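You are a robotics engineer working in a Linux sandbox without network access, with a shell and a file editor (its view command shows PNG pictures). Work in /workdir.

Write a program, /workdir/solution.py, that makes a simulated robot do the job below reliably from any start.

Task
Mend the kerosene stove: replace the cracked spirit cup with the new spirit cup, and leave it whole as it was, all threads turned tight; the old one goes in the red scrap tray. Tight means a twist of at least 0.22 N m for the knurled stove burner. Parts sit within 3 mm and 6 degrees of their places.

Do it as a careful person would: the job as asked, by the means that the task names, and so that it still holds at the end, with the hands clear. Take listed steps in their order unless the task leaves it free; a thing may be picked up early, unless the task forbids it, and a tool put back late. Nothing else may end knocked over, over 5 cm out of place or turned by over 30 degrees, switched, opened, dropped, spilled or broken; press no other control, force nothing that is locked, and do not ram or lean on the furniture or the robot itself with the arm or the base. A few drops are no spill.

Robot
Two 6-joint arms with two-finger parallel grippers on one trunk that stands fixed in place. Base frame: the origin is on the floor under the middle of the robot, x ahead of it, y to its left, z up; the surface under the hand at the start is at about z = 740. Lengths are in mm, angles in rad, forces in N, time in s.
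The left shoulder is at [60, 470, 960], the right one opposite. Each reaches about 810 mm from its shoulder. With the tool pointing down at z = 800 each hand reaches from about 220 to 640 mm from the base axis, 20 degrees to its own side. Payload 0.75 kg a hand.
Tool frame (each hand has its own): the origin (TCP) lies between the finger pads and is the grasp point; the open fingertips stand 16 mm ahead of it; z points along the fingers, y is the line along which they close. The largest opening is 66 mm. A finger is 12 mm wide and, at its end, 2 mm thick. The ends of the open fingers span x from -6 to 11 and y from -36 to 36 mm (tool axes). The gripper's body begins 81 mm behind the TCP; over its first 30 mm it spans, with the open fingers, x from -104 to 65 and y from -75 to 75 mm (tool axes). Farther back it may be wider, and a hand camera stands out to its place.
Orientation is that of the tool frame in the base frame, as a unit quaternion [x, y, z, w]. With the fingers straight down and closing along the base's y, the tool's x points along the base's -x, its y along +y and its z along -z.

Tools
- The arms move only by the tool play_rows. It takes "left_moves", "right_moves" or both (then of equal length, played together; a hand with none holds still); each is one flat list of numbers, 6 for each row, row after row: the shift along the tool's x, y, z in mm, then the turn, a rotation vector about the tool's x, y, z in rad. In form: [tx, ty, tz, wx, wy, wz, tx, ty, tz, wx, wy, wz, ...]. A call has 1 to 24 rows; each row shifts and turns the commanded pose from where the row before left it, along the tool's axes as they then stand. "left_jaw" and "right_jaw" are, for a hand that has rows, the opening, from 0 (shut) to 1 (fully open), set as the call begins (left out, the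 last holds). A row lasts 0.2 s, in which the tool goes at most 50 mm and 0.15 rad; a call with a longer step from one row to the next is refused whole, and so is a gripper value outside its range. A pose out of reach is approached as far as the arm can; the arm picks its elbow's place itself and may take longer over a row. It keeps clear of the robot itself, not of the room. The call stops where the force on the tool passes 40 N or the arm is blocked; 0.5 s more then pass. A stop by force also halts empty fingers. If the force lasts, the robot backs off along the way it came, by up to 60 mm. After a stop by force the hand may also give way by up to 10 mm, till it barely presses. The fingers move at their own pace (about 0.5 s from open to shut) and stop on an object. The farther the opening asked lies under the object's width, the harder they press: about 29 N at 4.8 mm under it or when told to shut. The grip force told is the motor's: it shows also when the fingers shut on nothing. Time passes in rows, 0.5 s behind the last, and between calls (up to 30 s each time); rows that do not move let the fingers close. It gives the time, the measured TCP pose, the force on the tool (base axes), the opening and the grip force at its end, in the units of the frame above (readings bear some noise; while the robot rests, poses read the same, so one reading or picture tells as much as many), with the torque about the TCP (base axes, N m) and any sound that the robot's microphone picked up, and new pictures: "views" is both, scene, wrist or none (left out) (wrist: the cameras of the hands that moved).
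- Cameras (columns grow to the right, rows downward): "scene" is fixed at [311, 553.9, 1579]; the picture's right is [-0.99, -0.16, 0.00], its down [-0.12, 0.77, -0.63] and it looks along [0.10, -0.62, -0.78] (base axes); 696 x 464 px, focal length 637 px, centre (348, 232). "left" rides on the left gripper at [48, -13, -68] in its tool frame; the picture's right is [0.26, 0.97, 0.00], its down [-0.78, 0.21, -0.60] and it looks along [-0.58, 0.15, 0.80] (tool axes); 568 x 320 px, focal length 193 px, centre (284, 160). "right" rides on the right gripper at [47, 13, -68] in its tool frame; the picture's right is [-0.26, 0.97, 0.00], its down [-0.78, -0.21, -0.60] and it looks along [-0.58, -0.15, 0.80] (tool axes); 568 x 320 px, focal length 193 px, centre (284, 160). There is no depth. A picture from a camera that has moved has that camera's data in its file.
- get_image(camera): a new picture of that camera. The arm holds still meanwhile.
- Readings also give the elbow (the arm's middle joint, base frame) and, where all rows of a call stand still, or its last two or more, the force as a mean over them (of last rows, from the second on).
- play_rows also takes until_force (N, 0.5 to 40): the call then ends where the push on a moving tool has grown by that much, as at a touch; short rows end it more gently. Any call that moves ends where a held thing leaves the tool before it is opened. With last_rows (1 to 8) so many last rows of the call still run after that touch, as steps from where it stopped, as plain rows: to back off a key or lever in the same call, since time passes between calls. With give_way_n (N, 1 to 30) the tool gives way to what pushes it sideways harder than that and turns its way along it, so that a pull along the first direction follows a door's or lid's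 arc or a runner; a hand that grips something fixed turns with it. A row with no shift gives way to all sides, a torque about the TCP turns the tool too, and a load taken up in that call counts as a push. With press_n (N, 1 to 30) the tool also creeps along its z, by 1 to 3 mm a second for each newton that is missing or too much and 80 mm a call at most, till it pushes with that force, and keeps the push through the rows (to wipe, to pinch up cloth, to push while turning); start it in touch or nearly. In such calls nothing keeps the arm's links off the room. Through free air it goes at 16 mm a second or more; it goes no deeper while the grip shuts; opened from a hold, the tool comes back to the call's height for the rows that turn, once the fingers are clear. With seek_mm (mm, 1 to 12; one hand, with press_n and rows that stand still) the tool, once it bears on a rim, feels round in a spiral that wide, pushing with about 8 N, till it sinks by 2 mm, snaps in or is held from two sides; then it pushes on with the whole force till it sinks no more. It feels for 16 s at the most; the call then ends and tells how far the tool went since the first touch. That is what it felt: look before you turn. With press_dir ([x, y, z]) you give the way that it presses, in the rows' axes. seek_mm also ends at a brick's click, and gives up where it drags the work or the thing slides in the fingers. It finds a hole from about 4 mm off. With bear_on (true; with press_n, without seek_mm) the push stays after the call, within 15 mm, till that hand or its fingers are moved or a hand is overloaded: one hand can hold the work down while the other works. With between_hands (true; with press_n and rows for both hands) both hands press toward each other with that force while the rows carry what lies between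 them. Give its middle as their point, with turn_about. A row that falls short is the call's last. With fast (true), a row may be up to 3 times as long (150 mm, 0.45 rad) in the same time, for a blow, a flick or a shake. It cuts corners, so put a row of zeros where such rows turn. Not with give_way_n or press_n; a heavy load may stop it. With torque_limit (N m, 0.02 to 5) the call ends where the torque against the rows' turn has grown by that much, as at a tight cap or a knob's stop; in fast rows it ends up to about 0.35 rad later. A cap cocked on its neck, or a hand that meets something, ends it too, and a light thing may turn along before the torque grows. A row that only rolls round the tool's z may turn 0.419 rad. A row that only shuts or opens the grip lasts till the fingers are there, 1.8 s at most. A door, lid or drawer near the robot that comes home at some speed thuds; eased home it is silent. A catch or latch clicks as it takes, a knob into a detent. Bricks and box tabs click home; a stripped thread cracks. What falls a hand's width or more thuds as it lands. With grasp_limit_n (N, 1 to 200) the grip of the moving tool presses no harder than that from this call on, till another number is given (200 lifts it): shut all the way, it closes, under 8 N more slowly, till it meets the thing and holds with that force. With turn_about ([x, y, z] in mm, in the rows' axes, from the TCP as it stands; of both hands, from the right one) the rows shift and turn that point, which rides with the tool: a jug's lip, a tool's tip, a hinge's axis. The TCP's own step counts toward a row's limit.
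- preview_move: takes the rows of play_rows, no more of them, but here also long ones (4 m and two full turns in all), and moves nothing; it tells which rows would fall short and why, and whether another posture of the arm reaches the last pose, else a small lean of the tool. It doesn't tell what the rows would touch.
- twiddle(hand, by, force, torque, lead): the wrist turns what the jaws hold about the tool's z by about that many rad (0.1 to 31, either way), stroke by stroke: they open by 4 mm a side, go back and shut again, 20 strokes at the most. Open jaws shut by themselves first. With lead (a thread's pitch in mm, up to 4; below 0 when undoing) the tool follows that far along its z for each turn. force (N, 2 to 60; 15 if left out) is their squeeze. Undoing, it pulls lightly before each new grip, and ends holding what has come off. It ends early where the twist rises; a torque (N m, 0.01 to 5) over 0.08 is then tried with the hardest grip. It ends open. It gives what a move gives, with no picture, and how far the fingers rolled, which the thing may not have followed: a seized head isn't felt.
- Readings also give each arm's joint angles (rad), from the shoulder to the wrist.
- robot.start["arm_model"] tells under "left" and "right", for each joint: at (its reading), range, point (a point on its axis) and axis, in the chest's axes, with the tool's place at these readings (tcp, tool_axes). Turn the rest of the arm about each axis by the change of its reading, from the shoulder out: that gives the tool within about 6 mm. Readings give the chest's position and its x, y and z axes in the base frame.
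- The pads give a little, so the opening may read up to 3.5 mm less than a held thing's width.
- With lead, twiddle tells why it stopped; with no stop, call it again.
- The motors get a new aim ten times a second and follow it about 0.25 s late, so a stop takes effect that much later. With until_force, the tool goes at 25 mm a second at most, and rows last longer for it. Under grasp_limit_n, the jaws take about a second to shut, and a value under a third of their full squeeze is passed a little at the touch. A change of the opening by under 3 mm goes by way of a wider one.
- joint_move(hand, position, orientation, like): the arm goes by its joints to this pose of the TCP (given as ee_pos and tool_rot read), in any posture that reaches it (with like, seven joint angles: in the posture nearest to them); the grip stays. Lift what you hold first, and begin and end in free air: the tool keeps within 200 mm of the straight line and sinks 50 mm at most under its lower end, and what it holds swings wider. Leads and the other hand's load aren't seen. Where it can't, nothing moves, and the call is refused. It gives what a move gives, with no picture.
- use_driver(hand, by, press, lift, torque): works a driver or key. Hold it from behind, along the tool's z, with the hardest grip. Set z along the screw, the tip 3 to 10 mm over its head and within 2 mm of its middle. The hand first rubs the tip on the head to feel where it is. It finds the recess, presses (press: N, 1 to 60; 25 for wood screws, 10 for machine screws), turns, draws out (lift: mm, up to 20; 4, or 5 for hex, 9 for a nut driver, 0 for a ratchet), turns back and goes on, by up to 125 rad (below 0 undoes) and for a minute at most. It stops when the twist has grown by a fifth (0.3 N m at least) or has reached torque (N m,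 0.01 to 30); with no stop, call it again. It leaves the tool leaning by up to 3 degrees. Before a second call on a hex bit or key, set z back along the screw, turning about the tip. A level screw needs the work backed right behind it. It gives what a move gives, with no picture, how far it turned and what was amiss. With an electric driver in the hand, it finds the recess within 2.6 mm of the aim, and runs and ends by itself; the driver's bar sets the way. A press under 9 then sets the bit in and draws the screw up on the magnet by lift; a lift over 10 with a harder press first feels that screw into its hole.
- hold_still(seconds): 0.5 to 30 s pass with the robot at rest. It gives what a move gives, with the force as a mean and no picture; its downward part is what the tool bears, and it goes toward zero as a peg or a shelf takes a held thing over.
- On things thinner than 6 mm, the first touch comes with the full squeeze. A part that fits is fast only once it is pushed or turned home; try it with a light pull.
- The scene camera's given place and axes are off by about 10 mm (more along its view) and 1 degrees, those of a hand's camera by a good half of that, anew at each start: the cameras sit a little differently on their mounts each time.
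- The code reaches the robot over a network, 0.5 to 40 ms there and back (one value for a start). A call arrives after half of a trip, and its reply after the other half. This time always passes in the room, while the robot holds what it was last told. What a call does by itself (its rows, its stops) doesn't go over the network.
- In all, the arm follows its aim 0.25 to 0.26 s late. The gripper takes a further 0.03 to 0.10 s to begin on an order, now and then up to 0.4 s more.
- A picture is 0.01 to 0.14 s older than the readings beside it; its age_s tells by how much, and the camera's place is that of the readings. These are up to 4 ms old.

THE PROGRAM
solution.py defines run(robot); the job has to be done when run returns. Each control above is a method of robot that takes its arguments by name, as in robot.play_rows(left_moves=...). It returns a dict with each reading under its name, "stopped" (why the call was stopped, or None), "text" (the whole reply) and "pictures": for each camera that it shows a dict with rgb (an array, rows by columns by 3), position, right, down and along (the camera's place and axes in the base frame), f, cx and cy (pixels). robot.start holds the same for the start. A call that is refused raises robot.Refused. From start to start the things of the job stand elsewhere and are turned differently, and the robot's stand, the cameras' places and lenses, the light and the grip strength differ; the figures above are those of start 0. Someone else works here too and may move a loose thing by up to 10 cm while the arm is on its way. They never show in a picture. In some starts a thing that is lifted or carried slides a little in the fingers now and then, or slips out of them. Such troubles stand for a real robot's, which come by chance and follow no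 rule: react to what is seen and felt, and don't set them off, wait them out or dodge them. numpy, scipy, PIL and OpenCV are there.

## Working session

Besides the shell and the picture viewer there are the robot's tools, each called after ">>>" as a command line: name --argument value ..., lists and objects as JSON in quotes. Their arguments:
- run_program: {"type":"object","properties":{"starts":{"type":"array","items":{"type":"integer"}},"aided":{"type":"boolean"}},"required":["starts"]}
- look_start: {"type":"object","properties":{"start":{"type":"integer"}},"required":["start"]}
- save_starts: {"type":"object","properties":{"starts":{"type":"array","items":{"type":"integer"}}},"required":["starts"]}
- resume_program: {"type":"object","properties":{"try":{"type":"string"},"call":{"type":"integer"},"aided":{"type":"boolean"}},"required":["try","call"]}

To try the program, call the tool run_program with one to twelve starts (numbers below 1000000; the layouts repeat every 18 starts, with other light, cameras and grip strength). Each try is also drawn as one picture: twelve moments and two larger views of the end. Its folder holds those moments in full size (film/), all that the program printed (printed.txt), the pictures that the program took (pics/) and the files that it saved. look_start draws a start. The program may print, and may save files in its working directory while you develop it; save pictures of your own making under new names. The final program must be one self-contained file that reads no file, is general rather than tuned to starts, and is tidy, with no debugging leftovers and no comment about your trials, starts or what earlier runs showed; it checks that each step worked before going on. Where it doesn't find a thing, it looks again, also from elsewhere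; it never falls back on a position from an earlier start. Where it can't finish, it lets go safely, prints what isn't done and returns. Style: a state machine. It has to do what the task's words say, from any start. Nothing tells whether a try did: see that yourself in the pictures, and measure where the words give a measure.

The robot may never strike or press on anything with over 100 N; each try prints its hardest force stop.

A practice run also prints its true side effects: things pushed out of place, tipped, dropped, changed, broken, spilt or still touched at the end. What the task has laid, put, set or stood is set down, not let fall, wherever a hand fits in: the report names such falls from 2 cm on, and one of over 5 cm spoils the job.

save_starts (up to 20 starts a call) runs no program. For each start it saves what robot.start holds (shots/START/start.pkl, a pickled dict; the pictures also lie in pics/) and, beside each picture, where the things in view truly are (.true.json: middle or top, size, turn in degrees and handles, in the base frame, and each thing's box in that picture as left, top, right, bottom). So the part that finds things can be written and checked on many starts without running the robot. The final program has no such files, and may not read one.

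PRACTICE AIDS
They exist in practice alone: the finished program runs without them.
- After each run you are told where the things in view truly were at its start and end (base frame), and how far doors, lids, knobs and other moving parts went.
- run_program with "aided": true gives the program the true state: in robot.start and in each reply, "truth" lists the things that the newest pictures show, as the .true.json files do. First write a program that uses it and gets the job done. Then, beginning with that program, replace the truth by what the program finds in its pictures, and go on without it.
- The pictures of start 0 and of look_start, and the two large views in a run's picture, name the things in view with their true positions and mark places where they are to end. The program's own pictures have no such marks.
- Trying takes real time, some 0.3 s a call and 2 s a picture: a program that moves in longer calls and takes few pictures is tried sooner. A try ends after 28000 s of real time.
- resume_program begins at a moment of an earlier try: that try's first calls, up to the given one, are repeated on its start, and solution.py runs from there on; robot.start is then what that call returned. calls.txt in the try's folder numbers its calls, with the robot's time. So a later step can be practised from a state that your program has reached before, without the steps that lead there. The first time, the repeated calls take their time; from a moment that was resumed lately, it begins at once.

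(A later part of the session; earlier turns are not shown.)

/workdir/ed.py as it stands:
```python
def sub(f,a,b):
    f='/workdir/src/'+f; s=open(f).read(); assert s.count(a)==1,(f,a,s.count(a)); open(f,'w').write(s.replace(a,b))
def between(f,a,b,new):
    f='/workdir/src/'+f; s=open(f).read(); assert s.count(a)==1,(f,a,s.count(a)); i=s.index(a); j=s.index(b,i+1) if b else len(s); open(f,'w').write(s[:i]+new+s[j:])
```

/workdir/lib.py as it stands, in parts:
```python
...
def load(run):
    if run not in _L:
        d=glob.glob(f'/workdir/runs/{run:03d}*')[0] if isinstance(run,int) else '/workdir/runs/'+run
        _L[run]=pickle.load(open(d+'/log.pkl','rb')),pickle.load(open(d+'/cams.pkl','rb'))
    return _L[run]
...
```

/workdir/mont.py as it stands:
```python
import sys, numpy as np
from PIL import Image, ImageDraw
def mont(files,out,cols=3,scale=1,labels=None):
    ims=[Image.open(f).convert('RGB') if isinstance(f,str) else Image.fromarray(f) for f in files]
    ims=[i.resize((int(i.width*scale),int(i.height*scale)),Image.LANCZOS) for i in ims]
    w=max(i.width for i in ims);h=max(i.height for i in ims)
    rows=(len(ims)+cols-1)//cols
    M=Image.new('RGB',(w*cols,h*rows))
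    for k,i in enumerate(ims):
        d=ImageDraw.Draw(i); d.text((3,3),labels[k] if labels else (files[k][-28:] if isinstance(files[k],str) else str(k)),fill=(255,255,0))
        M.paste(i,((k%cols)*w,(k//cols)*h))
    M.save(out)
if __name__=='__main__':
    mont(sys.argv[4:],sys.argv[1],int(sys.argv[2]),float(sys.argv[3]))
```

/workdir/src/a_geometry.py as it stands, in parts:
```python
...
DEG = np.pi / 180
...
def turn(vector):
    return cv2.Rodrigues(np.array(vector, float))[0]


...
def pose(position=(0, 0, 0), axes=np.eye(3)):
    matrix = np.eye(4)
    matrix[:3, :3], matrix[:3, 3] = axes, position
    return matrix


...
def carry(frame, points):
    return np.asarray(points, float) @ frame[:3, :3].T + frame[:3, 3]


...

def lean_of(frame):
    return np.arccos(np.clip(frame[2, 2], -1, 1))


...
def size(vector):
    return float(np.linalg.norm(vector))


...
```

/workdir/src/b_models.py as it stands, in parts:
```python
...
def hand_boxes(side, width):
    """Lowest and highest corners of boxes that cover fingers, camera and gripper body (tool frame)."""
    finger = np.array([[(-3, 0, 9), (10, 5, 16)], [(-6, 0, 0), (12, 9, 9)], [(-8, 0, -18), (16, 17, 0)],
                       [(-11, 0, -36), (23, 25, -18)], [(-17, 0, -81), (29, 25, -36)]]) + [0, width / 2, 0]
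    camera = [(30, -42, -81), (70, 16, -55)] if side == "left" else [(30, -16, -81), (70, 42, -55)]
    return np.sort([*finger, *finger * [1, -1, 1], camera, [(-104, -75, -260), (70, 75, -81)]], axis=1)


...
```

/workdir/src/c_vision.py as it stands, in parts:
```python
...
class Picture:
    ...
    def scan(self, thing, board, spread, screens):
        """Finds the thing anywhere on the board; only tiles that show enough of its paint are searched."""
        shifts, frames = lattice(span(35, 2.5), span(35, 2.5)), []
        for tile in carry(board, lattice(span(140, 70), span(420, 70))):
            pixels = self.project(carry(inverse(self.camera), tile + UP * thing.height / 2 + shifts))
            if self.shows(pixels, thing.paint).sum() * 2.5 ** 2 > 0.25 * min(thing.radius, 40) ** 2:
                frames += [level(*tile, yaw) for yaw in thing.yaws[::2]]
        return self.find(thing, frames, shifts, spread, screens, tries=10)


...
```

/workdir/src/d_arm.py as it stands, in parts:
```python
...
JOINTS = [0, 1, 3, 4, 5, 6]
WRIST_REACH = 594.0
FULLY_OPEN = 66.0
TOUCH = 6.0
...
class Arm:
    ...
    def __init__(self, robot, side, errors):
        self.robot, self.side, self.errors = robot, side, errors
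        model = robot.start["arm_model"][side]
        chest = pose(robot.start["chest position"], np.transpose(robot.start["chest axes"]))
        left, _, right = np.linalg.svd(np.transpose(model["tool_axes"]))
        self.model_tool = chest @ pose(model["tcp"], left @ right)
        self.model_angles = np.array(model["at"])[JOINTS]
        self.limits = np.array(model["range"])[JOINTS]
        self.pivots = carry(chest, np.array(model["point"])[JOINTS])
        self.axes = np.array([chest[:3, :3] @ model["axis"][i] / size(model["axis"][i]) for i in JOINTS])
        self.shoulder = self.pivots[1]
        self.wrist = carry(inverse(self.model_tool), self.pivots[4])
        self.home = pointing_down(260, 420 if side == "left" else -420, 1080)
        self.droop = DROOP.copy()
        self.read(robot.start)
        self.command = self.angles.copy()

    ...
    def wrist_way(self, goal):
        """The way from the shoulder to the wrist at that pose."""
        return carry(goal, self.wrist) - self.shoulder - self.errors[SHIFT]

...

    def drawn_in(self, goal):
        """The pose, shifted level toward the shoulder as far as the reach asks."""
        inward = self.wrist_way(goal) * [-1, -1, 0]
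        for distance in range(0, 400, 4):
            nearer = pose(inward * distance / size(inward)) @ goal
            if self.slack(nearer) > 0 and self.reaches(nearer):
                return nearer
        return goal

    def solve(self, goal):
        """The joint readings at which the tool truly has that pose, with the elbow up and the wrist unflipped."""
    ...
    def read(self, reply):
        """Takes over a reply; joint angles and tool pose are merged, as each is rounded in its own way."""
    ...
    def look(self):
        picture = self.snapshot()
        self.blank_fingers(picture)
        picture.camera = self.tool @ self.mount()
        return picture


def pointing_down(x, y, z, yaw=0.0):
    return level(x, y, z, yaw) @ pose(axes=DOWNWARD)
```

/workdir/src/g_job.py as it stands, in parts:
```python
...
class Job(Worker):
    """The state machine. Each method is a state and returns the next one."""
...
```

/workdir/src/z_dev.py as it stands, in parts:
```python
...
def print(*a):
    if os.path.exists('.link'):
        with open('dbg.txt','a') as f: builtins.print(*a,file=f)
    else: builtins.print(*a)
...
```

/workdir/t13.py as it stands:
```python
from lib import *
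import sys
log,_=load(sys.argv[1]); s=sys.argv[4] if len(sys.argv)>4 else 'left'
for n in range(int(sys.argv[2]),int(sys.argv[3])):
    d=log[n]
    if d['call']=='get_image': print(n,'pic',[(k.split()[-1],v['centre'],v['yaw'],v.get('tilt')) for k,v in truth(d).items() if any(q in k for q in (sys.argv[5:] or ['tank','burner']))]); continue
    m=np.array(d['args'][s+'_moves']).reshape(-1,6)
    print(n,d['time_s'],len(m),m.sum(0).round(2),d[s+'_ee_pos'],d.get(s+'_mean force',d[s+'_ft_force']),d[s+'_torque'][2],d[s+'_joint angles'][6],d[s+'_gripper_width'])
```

View /workdir/start0/pics/000_scene.png

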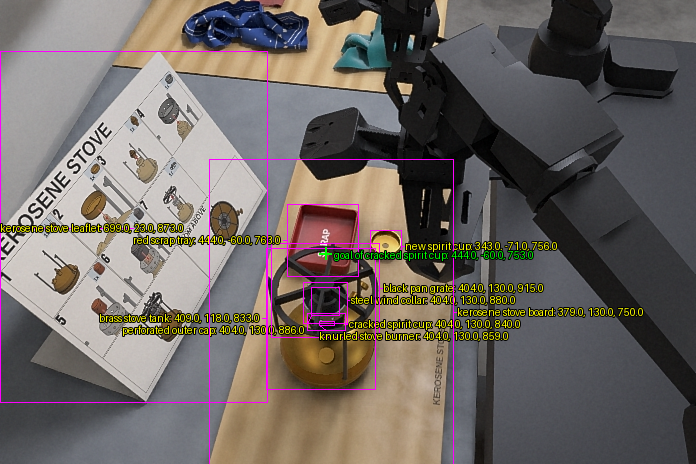

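```bash
cd /workdir && python3 t13.py 021_start11 470 502 left grate tank; python3 - <<'E'
from lib import *
log,_=load('021_start11')
ims=[]
for n in (472,487,490,493,495,498):
    if log[n].get('pictures'): ims.append(np.asarray(list(log[n]['pictures'].values())[0]['rgb']).astype(np.uint8))
import os
if os.path.exists('v/a.png'): os.remove('v/a.png')
cv2.imwrite('v/a.png',np.vstack([np.hstack(ims[i:i+2]) for i in (0,2,4)])[...,::-1])
E
```

```text
470 709.2 9 [  14.21   11.45 -176.63   -0.02    0.01   -0.03] [405.0, 428.4, 957.0] [0.4, -0.4, -5.4] 0.08 -0.347 32.7
471 712.7 15 [-145.77 -258.08  -14.29   -0.01   -0.03   -0.02] [410.6, 135.0, 955.8] [-6.5, 6.9, -3.6] -0.12 0.293 30.2
472 pic [('grate', [404.0, 133.0, 940.0], -90.0, 1), ('tank', [403.0, 124.0, 833.0], -90.0, 0)]
473 715.3 3 [ 5.65  1.95  6.83  0.02 -0.03  0.01] [407.5, 137.2, 940.0] [7.6, -8.2, -2.1] 0.08 0.293 30.4
474 716.2 2 [ 1.65 -0.11 -2.56  0.    0.    0.  ] [405.7, 138.2, 941.2] [6.0, -6.4, -3.7] 0.05 0.29 30.4
475 717.1 2 [ 0.27 -0.12 -1.76  0.   -0.   -0.  ] [405.1, 138.1, 944.1] [6.9, -7.3, -2.4] 0.07 0.283 30.5
476 718.7 5 [ 0.34 -0.75 14.42 -0.01  0.03  0.  ] [405.0, 138.8, 943.2] [-2.19, 2.16, -1.17] -0.01 0.283 30.5
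477 719.8 3 [ 0.12 -0.26  4.99 -0.    0.01  0.  ] [404.8, 138.4, 938.2] [-1.08, 0.81, -0.64] 0.01 0.283 30.5
478 720.9 3 [ 0.12 -0.26  4.98 -0.    0.01  0.  ] [404.4, 138.7, 932.8] [-0.28, -0.22, -0.25] 0.05 0.283 30.6
479 722.6 6 [ -1.18  -0.08 -12.27   0.02  -0.05  -0.01] [405.4, 137.5, 933.5] [7.4, -7.7, -2.3] -0.07 0.286 30.6
480 724.2 5 [ 0.67 -0.54 13.3  -0.01  0.03  0.  ] [404.1, 138.1, 931.3] [-1.7, 1.55, -2.64] -0.09 0.288 30.6
481 725.5 4 [ 0.24 -0.21  5.   -0.    0.01  0.  ] [404.5, 137.8, 931.1] [-1.43, 0.96, 2.32] 0.03 0.29 30.6
482 726.8 4 [ 0.24 -0.21  4.99 -0.    0.01  0.  ] [404.9, 137.6, 930.9] [-6.3, 5.3, 6.96] 0.05 0.288 30.6
483 727.7 2 [ -2.07  -0.53 -20.14   0.01  -0.05   0.  ] [404.9, 137.6, 930.8] [-0.1, -0.3, -3.3] 0.01 0.288 30.7
484 728.9 2 [0. 0. 0. 0. 0. 0.] [407.8, 141.6, 931.8] [-0.02, 0.84, -4.11] 0.0 0.288 47.5
485 730.8 7 [ -1.35   6.84 -41.64  -0.    -0.01  -0.01] [406.8, 143.0, 966.9] [0.4, 0.3, -5.9] -0.05 0.288 47.7
486 731.7 2 [-0.97 -7.49  5.88 -0.    0.03  0.02] [405.9, 137.5, 972.8] [-7.1, 7.0, -4.1] 0.08 0.283 65.7
487 pic [('grate', [391.0, 120.0, 957.0], -91.0, 0), ('tank', [402.0, 122.0, 833.0], -89.0, 0)]
488 733.3 3 [  1.4    5.79 -56.27   0.    -0.02  -0.02] [405.3, 137.9, 1016.1] [0.4, 0.2, -6.7] -0.03 0.283 65.7
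489 734.2 2 [ 5.7  -0.24  1.65 -0.    0.02 -0.02] [402.7, 139.5, 1022.5] [6.0, -5.9, 2.7] -0.07 0.297 65.7
490 pic [('grate', [411.0, 109.0, 907.0], -110.0, 48), ('tank', [402.0, 122.0, 833.0], -89.0, 0)]
491 740.2 9 [56.03 -3.37 -1.93 -0.   -0.   -1.04] [344.1, 137.1, 1026.1] [6.0, -6.7, 1.8] -0.08 1.443 65.7
492 741.1 2 [-3.24  0.44 16.24 -0.03  0.01  0.  ] [342.3, 139.1, 1020.5] [1.0, -1.3, 2.4] 0.1 1.442 65.7
493 pic [('grate', [449.0, 3.0, 757.0], -42.0, 0), ('tank', [402.0, 122.0, 833.0], -89.0, 0)]
494 749.0 19 [-63.23  37.8   -1.28   0.01  -0.     2.26] [434.4, 138.5, 1017.6] [-9.1, 6.7, -3.8] 0.05 -0.972 65.7
495 pic [('grate', [449.0, 3.0, 757.0], -42.0, 0), ('tank', [402.0, 122.0, 833.0], -89.0, 0)]
496 755.0 10 [ 10.22 -30.67  -6.05  -0.01  -0.01  -1.22] [405.9, 138.1, 1016.8] [8.5, -6.8, 1.8] -0.05 0.291 65.7
497 756.4 4 [-0.7  -6.74 57.15  0.    0.02  0.01] [404.8, 137.1, 971.2] [1.3, -0.6, 3.1] 0.02 0.302 65.7
498 pic [('grate', [449.0, 3.0, 757.0], -42.0, 0), ('tank', [402.0, 122.0, 833.0], -89.0, 0)]
499 758.3 3 [ -1.8    4.06 -41.04   0.01  -0.03  -0.01] [403.9, 137.2, 994.6] [0.1, 0.7, -3.5] 0.03 0.302 65.7
500 759.8 5 [ 48.35 -13.5    0.51  -0.    -0.    -0.52] [355.7, 136.6, 1000.3] [5.9, -6.1, 2.9] -0.08 0.895 65.7
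501 pic [('grate', [449.0, 3.0, 757.0], -42.0, 0), ('tank', [402.0, 122.0, 833.0], -89.0, 0)]
```

View /workdir/v/a.png

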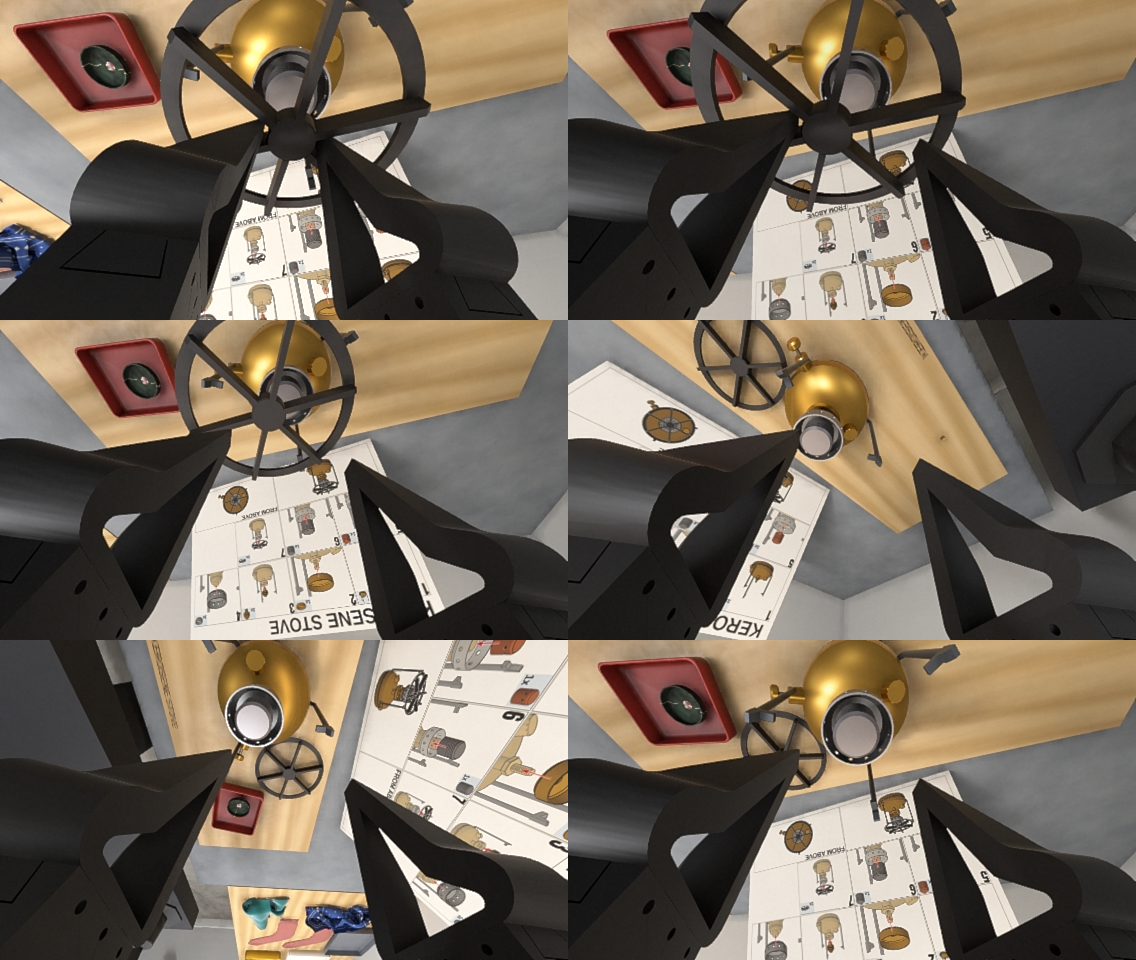

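```bash
cd /workdir && for s in 12 17 0; do n=$(grep "locate grate" runs/021_start$s/dbg.txt | head -1 | cut -d' ' -f1); echo == $s $n; python3 t13.py 021_start$s $((n-18)) $((n+9)) left grate | cut -c1-170; done; grep -h "close" runs/021_*/dbg.txt | awk '{print $3}' | sort -n | uniq -c | tr '\n' ';'
```

```text
== 12 442
424 661.8 2 [-1.18  1.01 -4.04 -0.01 -0.01 -0.  ] [407.9, 322.0, 770.8] [3.2, -1.0, -0.6] -0.09 -0.138 47.6
425 667.5 2 [0. 0. 0. 0. 0. 0.] [407.2, 322.4, 770.7] [2.33, -0.99, -1.25] -0.01 -0.138 34.8
426 669.2 6 [ -5.58   0.22 -17.39  -0.    -0.02   0.  ] [405.9, 323.4, 780.3] [2.7, 0.7, -6.7] -0.03 -0.131 34.8
427 671.6 9 [   3.9    10.05 -176.93   -0.01    0.     -0.02] [403.2, 326.4, 955.6] [0.1, 0.1, -6.6] 0.07 -0.14 34.8
428 675.1 15 [-156.83 -255.73    0.1     0.02   -0.01   -0.03] [405.7, 28.3, 955.9] [-8.7, 11.4, -5.5] -0.09 0.375 34.6
429 pic [('grate', [404.0, 33.0, 942.0], -89.0, 1)]
430 677.7 3 [ 0.22  3.53  6.76  0.02 -0.    0.01] [406.7, 29.2, 937.4] [8.7, -13.2, -0.7] 0.07 0.365 34.6
431 678.6 2 [ 0.6  -0.98 -3.26  0.01 -0.    0.  ] [404.9, 29.6, 937.7] [-1.2, 0.1, -6.5] 0.06 0.358 34.6
432 679.5 2 [-0.58 -0.64 -2.97  0.01 -0.01  0.  ] [405.4, 28.2, 941.3] [6.3, -9.0, -2.2] 0.07 0.358 34.6
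433 681.2 6 [ 0.7  -0.06 15.87 -0.01  0.03  0.  ] [405.1, 28.9, 941.1] [-5.38, 6.12, -2.88] 0.05 0.358 34.6
434 682.6 4 [ 0.22 -0.02  5.01 -0.    0.01  0.  ] [405.1, 28.8, 935.4] [-6.72, 8.07, -4.0] 0.05 0.358 34.6
435 683.9 4 [ 0.22 -0.02  5.01 -0.    0.01  0.  ] [404.9, 29.2, 930.3] [-8.29, 10.52, -4.11] 0.02 0.358 34.6
436 685.6 6 [ -0.33  -2.52 -14.48   0.01  -0.05  -0.  ] [405.8, 27.9, 929.1] [8.6, -11.1, -2.6] -0.09 0.358 34.6
437 687.6 7 [ 1.49 -0.14 22.3  -0.01  0.04  0.  ] [405.8, 27.9, 928.7] [-0.95, 1.27, 3.73] -0.01 0.358 34.4
438 688.9 4 [ 0.32 -0.04  5.   -0.    0.01  0.  ] [405.9, 27.8, 928.7] [-7.49, 9.77, 4.26] 0.02 0.358 34.4
439 690.2 4 [ 0.32 -0.04  5.   -0.    0.01  0.  ] [406.0, 27.7, 928.6] [-7.88, 10.16, 8.22] -0.01 0.358 34.4
440 691.4 3 [ -4.09   1.58 -27.61   0.02  -0.05  -0.  ] [405.9, 27.7, 928.7] [-1.5, 0.8, -3.8] 0.03 0.358 34.4
441 692.5 2 [0. 0. 0. 0. 0. 0.] [406.0, 27.6, 929.1] [-0.62, 0.37, -2.82] 0.03 0.358 48.4
442 694.4 7 [  2.23   2.22 -42.38   0.01  -0.02  -0.  ] [405.4, 28.9, 973.4] [7.8, -10.7, 2.2] 0.05 0.358 48.4
443 695.7 1 [ 8.27  1.77  1.1  -0.01  0.01 -0.01] [402.3, 35.5, 972.1] [10.4, -12.3, 2.6] -0.04 0.365 65.6
444 696.6 2 [-4.51 -3.83 10.32  0.    0.01  0.01] [403.3, 32.5, 973.1] [-8.3, 11.3, -4.0] 0.06 0.365 65.6
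445 pic [('grate', [404.0, 32.0, 915.0], -90.0, 0)]
446 698.2 3 [ 19.92  11.3  -52.93   0.    -0.01  -0.01] [390.4, 49.0, 1014.0] [5.7, -8.4, 1.6] 0.0 0.363 65.6
447 699.2 2 [ 2.09 -3.04 -5.89  0.   -0.01 -0.01] [388.6, 50.7, 1017.8] [0.3, 0.5, -2.8] -0.1 0.372 65.6
448 pic [('grate', [404.0, 32.0, 915.0], -90.0, 0)]
449 705.7 10 [ 42.78 -23.03   0.39   0.    -0.    -1.05] [342.5, 28.6, 1019.7] [6.2, -9.4, 2.8] -0.09 1.513 65.6
450 pic [('grate', [404.0, 32.0, 915.0], -90.0, 0)]
== 17 458
440 693.8 15 [-134.33 -261.86   11.15    0.03    0.01   -0.03] [449.3, 129.9, 957.1] [-9.2, 8.1, -3.1] -0.1 0.227 31.1
441 pic [('grate', [447.0, 133.0, 942.0], -90.0, 1)]
442 696.6 4 [ 2.15  6.95  6.86  0.   -0.02 -0.02] [451.5, 133.7, 938.5] [9.8, -7.6, -1.2] -0.08 0.234 31.1
443 697.5 2 [-0.96 -1.51 -5.72  0.01 -0.01  0.01] [449.9, 133.7, 942.2] [0.7, -1.6, -5.6] 0.07 0.236 31.1
444 698.5 2 [-1.01 -0.69 -1.86  0.   -0.    0.  ] [450.2, 133.4, 946.2] [-1.5, 1.3, -5.7] 0.08 0.236 31.1
445 699.4 2 [ 1.19 -1.39  3.1  -0.01  0.    0.01] [451.7, 132.2, 946.4] [4.5, -2.2, -1.2] 0.09 0.232 31.1
446 700.4 2 [ 1.2  -0.63  1.88 -0.    0.    0.  ] [451.5, 132.6, 943.4] [9.2, -7.4, -1.7] 0.04 0.232 31.1
447 701.3 2 [ 0.82 -0.82 -0.    0.    0.   -0.  ] [451.2, 132.8, 942.9] [9.2, -6.9, -1.9] -0.02 0.232 31.1
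448 702.3 2 [-0.79 -0.77 -2.34  0.   -0.   -0.  ] [449.5, 132.5, 942.8] [4.8, -3.8, -3.4] 0.0 0.232 31.1
449 703.2 2 [-0.91  0.54 -1.28 -0.   -0.    0.  ] [448.9, 133.1, 943.2] [0.3, -1.0, -5.4] 0.03 0.232 31.1
450 704.8 5 [ 0.76  0.23 14.64 -0.01  0.03 -0.  ] [449.1, 133.0, 942.4] [-6.31, 5.62, -3.29] 0.08 0.23 31.1
451 706.1 4 [ 0.25  0.08  5.04 -0.    0.01 -0.  ] [448.9, 132.7, 937.1] [-7.97, 7.63, -4.11] -0.05 0.23 31.1
452 707.3 3 [ 0.51  1.81 -5.01  0.   -0.03 -0.01] [450.6, 132.1, 931.6] [10.1, -8.2, -1.2] -0.05 0.236 31.1
453 709.0 6 [ 1.25  0.31 16.92 -0.01  0.03 -0.  ] [450.6, 132.2, 931.2] [1.2, -1.64, 4.82] 0.0 0.236 31.1
454 710.4 4 [ 0.36  0.09  5.   -0.    0.01 -0.  ] [450.6, 132.1, 931.0] [-3.0, 2.44, 3.37] -0.03 0.236 31.1
455 711.7 4 [ 0.36  0.09  5.   -0.    0.01 -0.  ] [450.7, 132.0, 930.9] [-6.09, 5.29, 8.04] 0.02 0.236 31.1
456 712.7 2 [ -3.07  -1.49 -22.97   0.01  -0.05   0.  ] [451.0, 131.6, 931.0] [5.8, -4.8, -0.7] -0.01 0.236 31.1
457 713.8 2 [0. 0. 0. 0. 0. 0.] [450.9, 131.4, 931.4] [6.58, -5.73, 0.09] 0.02 0.236 48.1
458 715.8 7 [ -2.45  -0.7  -42.02   0.01  -0.02  -0.  ] [450.6, 131.3, 967.9] [1.1, 0.4, -3.8] -0.03 0.236 48.1
459 716.7 2 [ 1.02 -0.13  6.91 -0.01  0.02  0.02] [450.6, 132.6, 969.5] [-4.0, 2.9, -2.6] 0.08 0.229 65.9
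460 pic [('grate', [449.0, 135.0, 915.0], -89.0, 0)]
461 718.3 3 [ -0.62   1.25 -49.61   0.     0.    -0.01] [450.7, 132.2, 1023.8] [-9.6, 8.1, -3.9] 0.05 0.227 65.9
462 719.2 2 [ 6.54 -1.04 -3.03 -0.   -0.    0.03] [448.6, 133.8, 1017.8] [11.0, -9.0, 3.2] 0.07 0.208 65.9
463 pic [('grate', [449.0, 135.0, 915.0], -89.0, 0)]
464 725.3 10 [57.96 -1.72 -1.99  0.   -0.   -1.06] [387.2, 134.2, 1021.3] [8.0, -6.7, 1.8] -0.07 1.351 65.9
465 pic [('grate', [449.0, 135.0, 915.0], -89.0, 0)]
466 733.9 19 [-65.42  37.99   9.53  -0.     0.01   2.27] [478.2, 133.5, 1022.6] [-11.9, 8.6, -4.7] 0.09 -1.044 65.9
== 0 491
473 727.6 10 [156.17 240.79  16.76   0.03   0.04   0.01] [399.8, 418.8, 948.7] [5.1, -2.0, 0.3] 0.07 -0.351 65.9
474 729.7 8 [-12.31  -9.6  138.77   0.01   0.02   0.03] [403.4, 412.7, 814.8] [1.2, 0.5, 2.0] -0.03 -0.34 65.9
475 pic [('grate', [400.0, 416.0, 757.0], -90.0, 0)]
476 731.2 4 [ 0.76  2.17 29.81 -0.   -0.    0.01] [403.4, 414.4, 785.3] [0.2, -2.2, 1.6] 0.11 -0.351 48.0
477 732.6 4 [-1.26 -2.2  13.06 -0.    0.   -0.  ] [402.9, 415.1, 772.6] [1.3, 0.2, 1.9] 0.01 -0.347 48.0
478 738.3 2 [0. 0. 0. 0. 0. 0.] [402.9, 415.2, 772.4] [1.58, 0.31, 4.98] -0.03 -0.344 31.6
479 740.2 7 [ -6.2    5.8  -21.95  -0.02  -0.03  -0.  ] [401.7, 415.4, 783.3] [-1.2, -0.6, -6.2] 0.01 -0.34 31.6
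480 742.6 9 [  15.21   14.57 -173.92   -0.03    0.01   -0.04] [400.0, 422.6, 956.0] [1.1, -0.9, -5.7] -0.01 -0.339 31.6
481 746.1 15 [-155.24 -245.76  -18.85   -0.01   -0.04   -0.02] [410.5, 135.6, 955.5] [-6.3, 6.1, -4.6] -0.07 0.272 31.6
482 pic [('grate', [403.0, 133.0, 943.0], -90.0, 1)]
483 748.9 4 [ 3.7  -0.23 12.72  0.02  0.    0.01] [408.5, 134.4, 943.0] [1.9, -2.7, -1.9] 0.08 0.274 31.2
484 749.8 2 [ 0.89  0.03  1.07 -0.    0.    0.  ] [407.9, 135.2, 941.6] [2.8, -3.4, -1.0] 0.08 0.274 31.2
485 751.4 5 [ 0.14 -0.74 10.65 -0.01  0.02  0.  ] [407.9, 135.8, 935.2] [-0.27, -0.42, -0.34] 0.06 0.267 31.2
486 752.7 4 [ 0.06 -0.36  5.15 -0.    0.01  0.  ] [407.7, 136.2, 930.8] [0.11, -0.38, -0.11] 0.01 0.267 31.2
487 754.0 4 [-0.11 -1.41 -7.78  0.01 -0.04  0.  ] [408.0, 135.9, 928.7] [4.7, -4.5, -0.9] -0.01 0.267 31.2
488 755.8 6 [ 0.63 -1.04 16.76 -0.01  0.03  0.  ] [408.4, 135.7, 928.5] [-2.46, 2.08, 6.67] 0.03 0.267 31.2
489 756.7 2 [ -2.72   2.42 -13.11   0.01  -0.03  -0.  ] [408.2, 135.6, 928.4] [-2.4, 1.8, -1.2] 0.02 0.267 31.2
490 757.8 2 [0. 0. 0. 0. 0. 0.] [408.2, 135.6, 928.5] [-1.58, 0.97, -1.0] 0.02 0.267 48.4
491 759.8 7 [ -0.32   2.97 -41.06   0.    -0.01  -0.01] [409.1, 134.6, 963.4] [2.1, -3.7, -1.6] 0.09 0.267 48.4
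492 760.5 1 [-0.21 -0.18 -2.53 -0.    0.    0.  ] [408.7, 134.7, 964.8] [-0.4, 0.0, -3.2] 0.04 0.267 48.4
493 761.4 2 [ 4.13 -0.15 -0.01 -0.    0.01  0.01] [407.7, 135.8, 968.9] [2.2, -2.6, -1.0] 0.07 0.262 65.9
494 pic [('grate', [401.0, 132.0, 915.0], -90.0, 0)]
495 763.3 2 [ -1.69   3.08 -31.64   0.    -0.01  -0.01] [408.0, 135.8, 994.9] [0.1, -0.2, -3.0] -0.07 0.26 65.9
496 765.2 7 [  18.07 -121.98    0.29   -0.01   -0.     -0.56] [356.3, 24.0, 997.7] [-7.1, 11.2, -3.7] -0.08 1.014 65.9
497 pic [('grate', [401.0, 132.0, 915.0], -90.0, 0)]
498 766.1 1 [-21.18  19.72  -5.23   0.01   0.    -0.  ] [377.7, 41.3, 995.2] [9.5, -11.6, 2.9] 0.07 0.981 65.9
499 767.4 4 [ -3.59 -24.16  59.44  -0.01   0.01   0.03] [384.4, 23.7, 948.4] [0.9, -0.5, 1.7] 0.09 0.97 65.9
      1 21.4;      1 21.6;     13 21.8;      3 21.9;      1 22.0;      1 28.3;      1 30.1;      1 30.2;      2 30.4;      1 30.8;      3 31.0;      1 31.2;      1 31.3;      1 31.6;      1 34.2;      1 34.3;      2 34.4;      2 34.5;     11 34.6;      2 34.7;      4 34.8;      2 34.9;      2 35.1;      5 36.4;      7 36.5;      6 36.6;     24 36.7;     18 36.8;      5 36.9;     25 37.0;      6 37.1;      1 48.1;      5 48.2;      4 48.3;      7 48.4;      2 48.5;      3 48.6;      5 48.8;      1 48.9;      2 56.0;      1 56.1;      6 56.2;      4 56.4;      2 56.5;      3 56.6;      2 56.7;
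```

```bash
cd /workdir && cat > slips.py <<'E'
import sys,glob,pickle,numpy as np
for d in [d for r in sys.argv[1:] for d in sorted(glob.glob('runs/'+r))]:
    try: txt=open(d+'/dbg.txt').read()
    except Exception: continue
    if 'left the tool' not in txt and 'slipped' not in txt: continue
    log=pickle.load(open(d+'/log.pkl','rb')); st=pickle.load(open(d+'/states.pkl','rb'))
    for n,e in enumerate(log):
        if e.get('stopped') and 'left the' in e['stopped']:
            s=st[max(k for k in st if k<n)]; side=s['arm']
            m=max(k for k in range(n) if log[k].get('args',{}).get(side+'_jaw')==0)
            print(d[5:],n,s['state'],s['part'],'dt %.1f'%(e['time_s']-log[m]['time_s']),np.round(np.subtract(e[side+'_ee_pos'],log[m][side+'_ee_pos'])),'from z',log[m][side+'_ee_pos'][2],e.get('sound'))
E
python3 slips.py '01[89]*' '02*'; python3 - <<'E'
import pickle,numpy as np
s=pickle.load(open('/workdir/shots/0/start.pkl','rb'))
m=s['arm_model']['left']
for k in m: print(k,m[k])
E
```

```text
021_start0 232 fit new cup dt 3.8 [  1.   1. 116.] from z 763.5 None
021_start14 143 put_aside burner dt 5.1 [-1.  2. 99.] from z 874.9 None
021_start14 164 put_aside burner dt 4.4 [ -2.   2. 100.] from z 874.0 None
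021_start17 332 fit wind collar dt 3.7 [  2.   2. 130.] from z 772.6 None
at [0.85416, -0.01885, 0.0, 1.35298, 0.0014, 1.82544, 0.85102]
range [[-3.05433, 3.05433], [-1.81514, 1.22173], [0.0, 0.0], [0.03491, 3.10669], [-3.05433, 3.05433], [-1.8326, 2.19911], [-3.05433, 3.05433]]
point [[60.0, 470.0, -48.0], [60.0, 470.0, 0.0], [60.0, 470.0, 0.0], [95.4, 429.4, 301.1], [223.1, 282.8, 348.0], [287.0, 209.5, 371.4], [285.6, 210.8, 266.7]]
axis [[0.0, 0.0, -1.0], [0.754, 0.6568, 0.0], [0.0, 0.0, 0.0], [0.754, 0.6568, 0.0], [-0.6385, 0.733, -0.2345], [0.7543, 0.6566, -0.0013], [0.0128, -0.0126, 0.9998]]
slides [False, False, False, False, False, False, False]
tcp [284.5, 212.0, 171.7]
tool_axes [[-0.9999, 0.0027, 0.012], [0.0028, 0.9999, 0.0126], [-0.012, 0.0126, -0.9998]]
```

View /workdir/runs/021_start14/film.png

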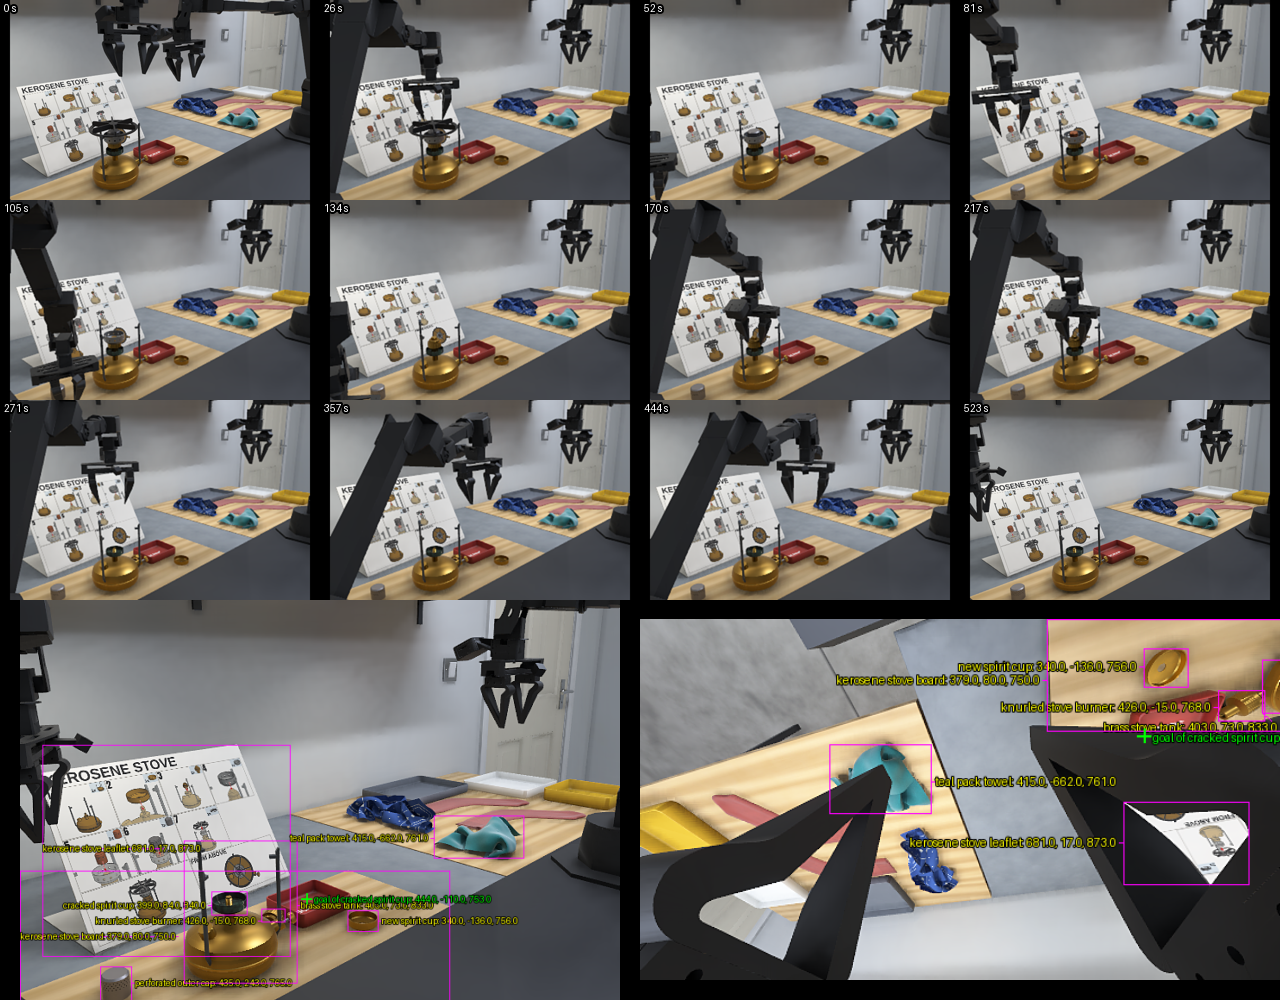

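```bash
cd /workdir && cat > t15.py <<'E'
import glob,pickle,numpy as np,re
np.set_printoptions(precision=1,suppress=True,linewidth=200)
for d in sorted(glob.glob('runs/02[01]*')):
    try: D=[x for x in pickle.load(open(d+'/drives.pkl','rb')) if x['side']=='left']
    except Exception: continue
    out=[];res=[];dr=[]
    for j in range(6):
        R=[x for x in D if x['free'] and abs(x['a1'][j]-x['a0'][j])>0.002]
        s=np.array([np.sign(x['a1'][j]-x['a0'][j]) for x in R]); lag=np.array([x['a1'][j]-x['c1'][j] for x in R])*1000
        A=np.c_[-s,np.ones(len(s)),[x['a1'][1]-.6 for x in R]]
        c=np.linalg.lstsq(A,lag,rcond=None)[0]; out.append(c[0]); dr.append(c[1]); res.append((lag-A@c).std())
    nt=sum(x['by']=='trim' for x in D); ns=open(d+'/dbg.txt').read().count('settle')
    print(d[5:].ljust(12),np.array(out),np.array(dr),np.array(res),'%.1f'%(nt/ns))
E
python3 t15.py; for s in 0 4 11 12; do grep -A3 "take_off burner" runs/021_start$s/dbg.txt | grep find; done; n=$(grep "unscrew" runs/021_start12/dbg.txt | head -1 | cut -d' ' -f1); python3 t13.py 021_start12 $n $((n+50)) left burner | awk '$3>20 || $2=="pic"'
```

```text
021_start0   [ 1.7 12.4  6.7  1.9  0.8  3.2] [ 0.2 11.8 -2.4 -0.6  5.5  2.2] [3.8 7.9 8.6 7.7 6.4 7.1] 1.4
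021_start11  [ 4.1 12.2  8.   1.4  0.9  2.9] [ 1.5  7.8  2.3 -1.1  0.1  3.8] [ 5.1  8.  10.6  6.5  6.3 12.8] 2.3
021_start12  [ 4.3 12.   6.5  0.8  1.2  3. ] [ 0.9  1.9  5.5  4.7 -4.7  4.4] [ 6.5  8.9 12.3  5.9  9.1 11.1] 1.6
021_start14  [ 1.6 13.2  6.1 -0.1  2.   5.5] [ 1.  10.1 -2.5 -0.4  1.9 -8.6] [ 2.8  7.7 13.8  7.3  7.3  5.8] 1.5
021_start15  [ 2.5 13.2  5.4  1.8  0.2  4.6] [ 1.3  8.6 -0.6  4.3 -2.1  0.5] [ 4.2  7.5 11.2  6.5  7.3  9. ] 1.5
021_start17  [ 2.8 12.4  7.6  1.2  0.2  4.1] [ 1.1 14.5  1.3 -2.1  1.1 -1.1] [ 4.   7.9 10.4  6.8  6.3  6.1] 1.6
021_start3   [ 3.4 13.6  7.1  0.8  1.9  4.4] [ 0.5 13.  -5.4 -0.2  5.4  0.4] [2.5 3.6 6.1 4.7 4.5 6.4] 0.7
021_start4   [ 2.6 12.6  6.4 -0.1  0.6  2.4] [-0.3  8.7 -3.7 -2.1  5.4  4.7] [4.1 5.5 7.8 7.6 5.1 6.5] 1.8
021_start5   [ 3.7 11.5  7.3  2.3  0.9  2.8] [-1.9 14.3 -9.7 -5.4  9.3  1.8] [ 4.6  7.  10.5 11.6  7.4 10.3] 1.3
021_start6   [ 3.5 10.2  7.2  1.1  1.   3.7] [-0.5 10.5 -2.4  5.6  1.5 -3.8] [ 2.8 10.  12.5  5.1  8.2  6.3] 1.6
021_start7   [ 2.3 13.1  7.8  0.   0.9  4. ] [-0.5  9.7 -1.   4.8  2.3 -4.1] [2.7 4.2 6.4 3.7 4.8 4.1] 1.6
021_start9   [ 3.  12.5  8.1  0.4  1.6  3.2] [-1.5 14.2 -5.   4.5  3.4 -2.1] [2.5 6.2 7.6 3.7 5.9 5.7] 1.6
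    find 136 burner 1 q 0.86 [404.3 118.  840.1] lean 0.4 yaw -1.3
    find 135 burner 1 q 0.83 [393.3 113.8 840.6] lean 0.3 yaw -1.9
    find 157 burner 1 q 0.82 [404.2 120.  840.6] lean 0.8 yaw -1.0
    find 153 burner 1 q 0.72 [397.6  25.4 840.7] lean 0.6 yaw -0.7
99 pic [('burner', [404.0, 30.0, 859.0], -90.0, 0)]
103 pic [('burner', [404.0, 30.0, 859.0], -90.0, 0)]
118 175.6 24 [ 0.    0.    0.    0.    0.   -5.86] [404.0, 26.8, 872.5] [2.75, -3.11, 13.67] -0.05 2.923 36.8
129 194.4 24 [ 0.    0.    0.    0.    0.   -5.86] [404.3, 26.1, 872.4] [1.27, -2.2, 20.38] -0.15 2.929 36.4
139 212.5 24 [ 0.    0.    0.    0.    0.   -5.86] [404.3, 26.9, 876.1] [-1.43, 1.35, 14.63] -0.13 2.927 36.4
147 229.2 24 [ 0.    0.    0.    0.    0.   -5.86] [404.2, 27.6, 873.4] [-0.23, 1.29, 17.62] -0.14 2.93 36.8
```

```bash
cd /workdir && cp -r src src_021 && cat > e14.py <<'E'
from ed import *
sub('a_geometry.py','''def lean_of(frame):''','''def pitched(angle):
    return pose(axes=turn((0, angle, 0)))


def pitch_of(frame):
    return np.arctan2(-frame[2, 0], frame[2, 2])


def lean_of(frame):''')
between('b_models.py','''    finger = np.array([[(-3''','''    camera =''','''    steps = [16, 10, 4, -2, -10, -20, -36]
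    finger = [[(-1.4 - 0.33 * (16 - low), 0, low), (9 + 0.27 * (16 - low), 1.7 + 0.44 * (16 - low), high)]
              for high, low in zip(steps, steps[1:])]
    finger = np.array([*finger, [(-17, 0, -81), (29, 25, -36)]]) + [0, width / 2, 0]
''')
sub('b_models.py','''    return np.sort([*finger, *finger * [1, -1, 1], camera, [(-104, -75, -260), (70, 75, -81)]], axis=1)''',
'''    return np.sort([*finger, *finger * [1, -1, 1], camera, [(-104, -75, -260), (70, 75, -81)]], axis=1)''')
sub('d_arm.py','''        self.limits = np.array(model["range"])[JOINTS]
''','''        self.limits = np.array(model["range"])[JOINTS]
        self.limits[4, 0] = LEAST_WRIST_BEND
''')
sub('d_arm.py','''FULLY_OPEN = 66.0''','''LEAST_WRIST_BEND = 0.3
FULLY_OPEN = 66.0''')
sub('d_arm.py','''    def drawn_in(self, goal):''','''    def forearm(self, goal):
        """Points on the level line from the wrist toward the shoulder; the forearm lies on or above it."""
        inward = self.wrist_way(goal) * [-1, -1, 0]
        return carry(goal, self.wrist) + np.outer(range(0, 200, 20), inward / size(inward))

    def drawn_in(self, goal):''')
sub('d_arm.py','tries=7','tries=10')
E
python3 e14.py; cat > t16.py <<'E'
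from lib import *
class R: pass
r=R(); r.start=load(19)[0][0]; J=Job(r); A=J.left
print(A.wrist, A.pivots)
for d in (300,350,400,450,500,550,590):
  for z in (930,990):
    w=A.shoulder+[d*.7071,-d*.7071,z-960]; g=pointing_down(*w,-45*DEG)@pose(-A.wrist)
    try: a=A.solve(g)
    except Trouble: print(d,z,'no'); continue
    e=np.array([np.sin(a[1]+.196),np.cos(a[1]+.196)])*306
    print(d,z,a.round(2),'elbow',e.round(),'slope',np.arctan2(e[1]-(z-960),d-e[0])/DEG)
E
python3 t16.py
```

```text
[  -0.07   -0.   -199.74] [[  60.1  469.8  912. ]
 [  60.1  469.8  960. ]
 [  72.8  465.6 1265.6]
 [ 252.6  405.6 1329.4]
 [ 342.5  375.6 1361.4]
 [ 340.6  376.4 1256.7]]
300 930 [ 0.79  0.44  2.3   0.    0.41 -0.  ] elbow [182. 246.] slope 66.8667582682783
300 990 [ 0.79  0.24  2.3   0.    0.6  -0.  ] elbow [130. 277.] slope 55.4455904317565
350 930 [ 0.79  0.52  2.1   0.    0.52 -0.  ] elbow [201. 231.] slope 60.273294461214334
350 990 [ 0.79  0.35  2.1   0.    0.69 -0.  ] elbow [159. 261.] slope 50.47511390337935
400 930 [ 0.79  0.61  1.89  0.    0.64 -0.  ] elbow [222. 211.] slope 53.48910361972733
400 990 [ 0.79  0.46  1.89  0.    0.79 -0.  ] elbow [188. 242.] slope 44.91079692613028
450 930 [ 0.79  0.72  1.66  0.    0.77 -0.  ] elbow [243. 187.] slope 46.23220840605131
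450 990 [ 0.79  0.59  1.66  0.    0.9  -0.  ] elbow [216. 217.] slope 38.604059655226095
500 930 [ 0.79  0.84  1.39  0.    0.91 -0.  ] elbow [264. 155.] slope 38.06822683531076
500 990 [ 0.79  0.72  1.39  0.    1.03 -0.  ] elbow [243. 185.] slope 31.200971104350746
550 930 [ 0.79  1.    1.06  0.    1.08 -0.  ] elbow [285. 111.] slope 28.00833984596623
550 990 [ 0.79  0.9   1.06  0.    1.19 -0.  ] elbow [271. 141.] slope 21.76408991060537
590 930 no
590 990 [ 0.79  1.1   0.64  0.    1.4  -0.  ] elbow [295.  82.] slope 10.055609078296602
```

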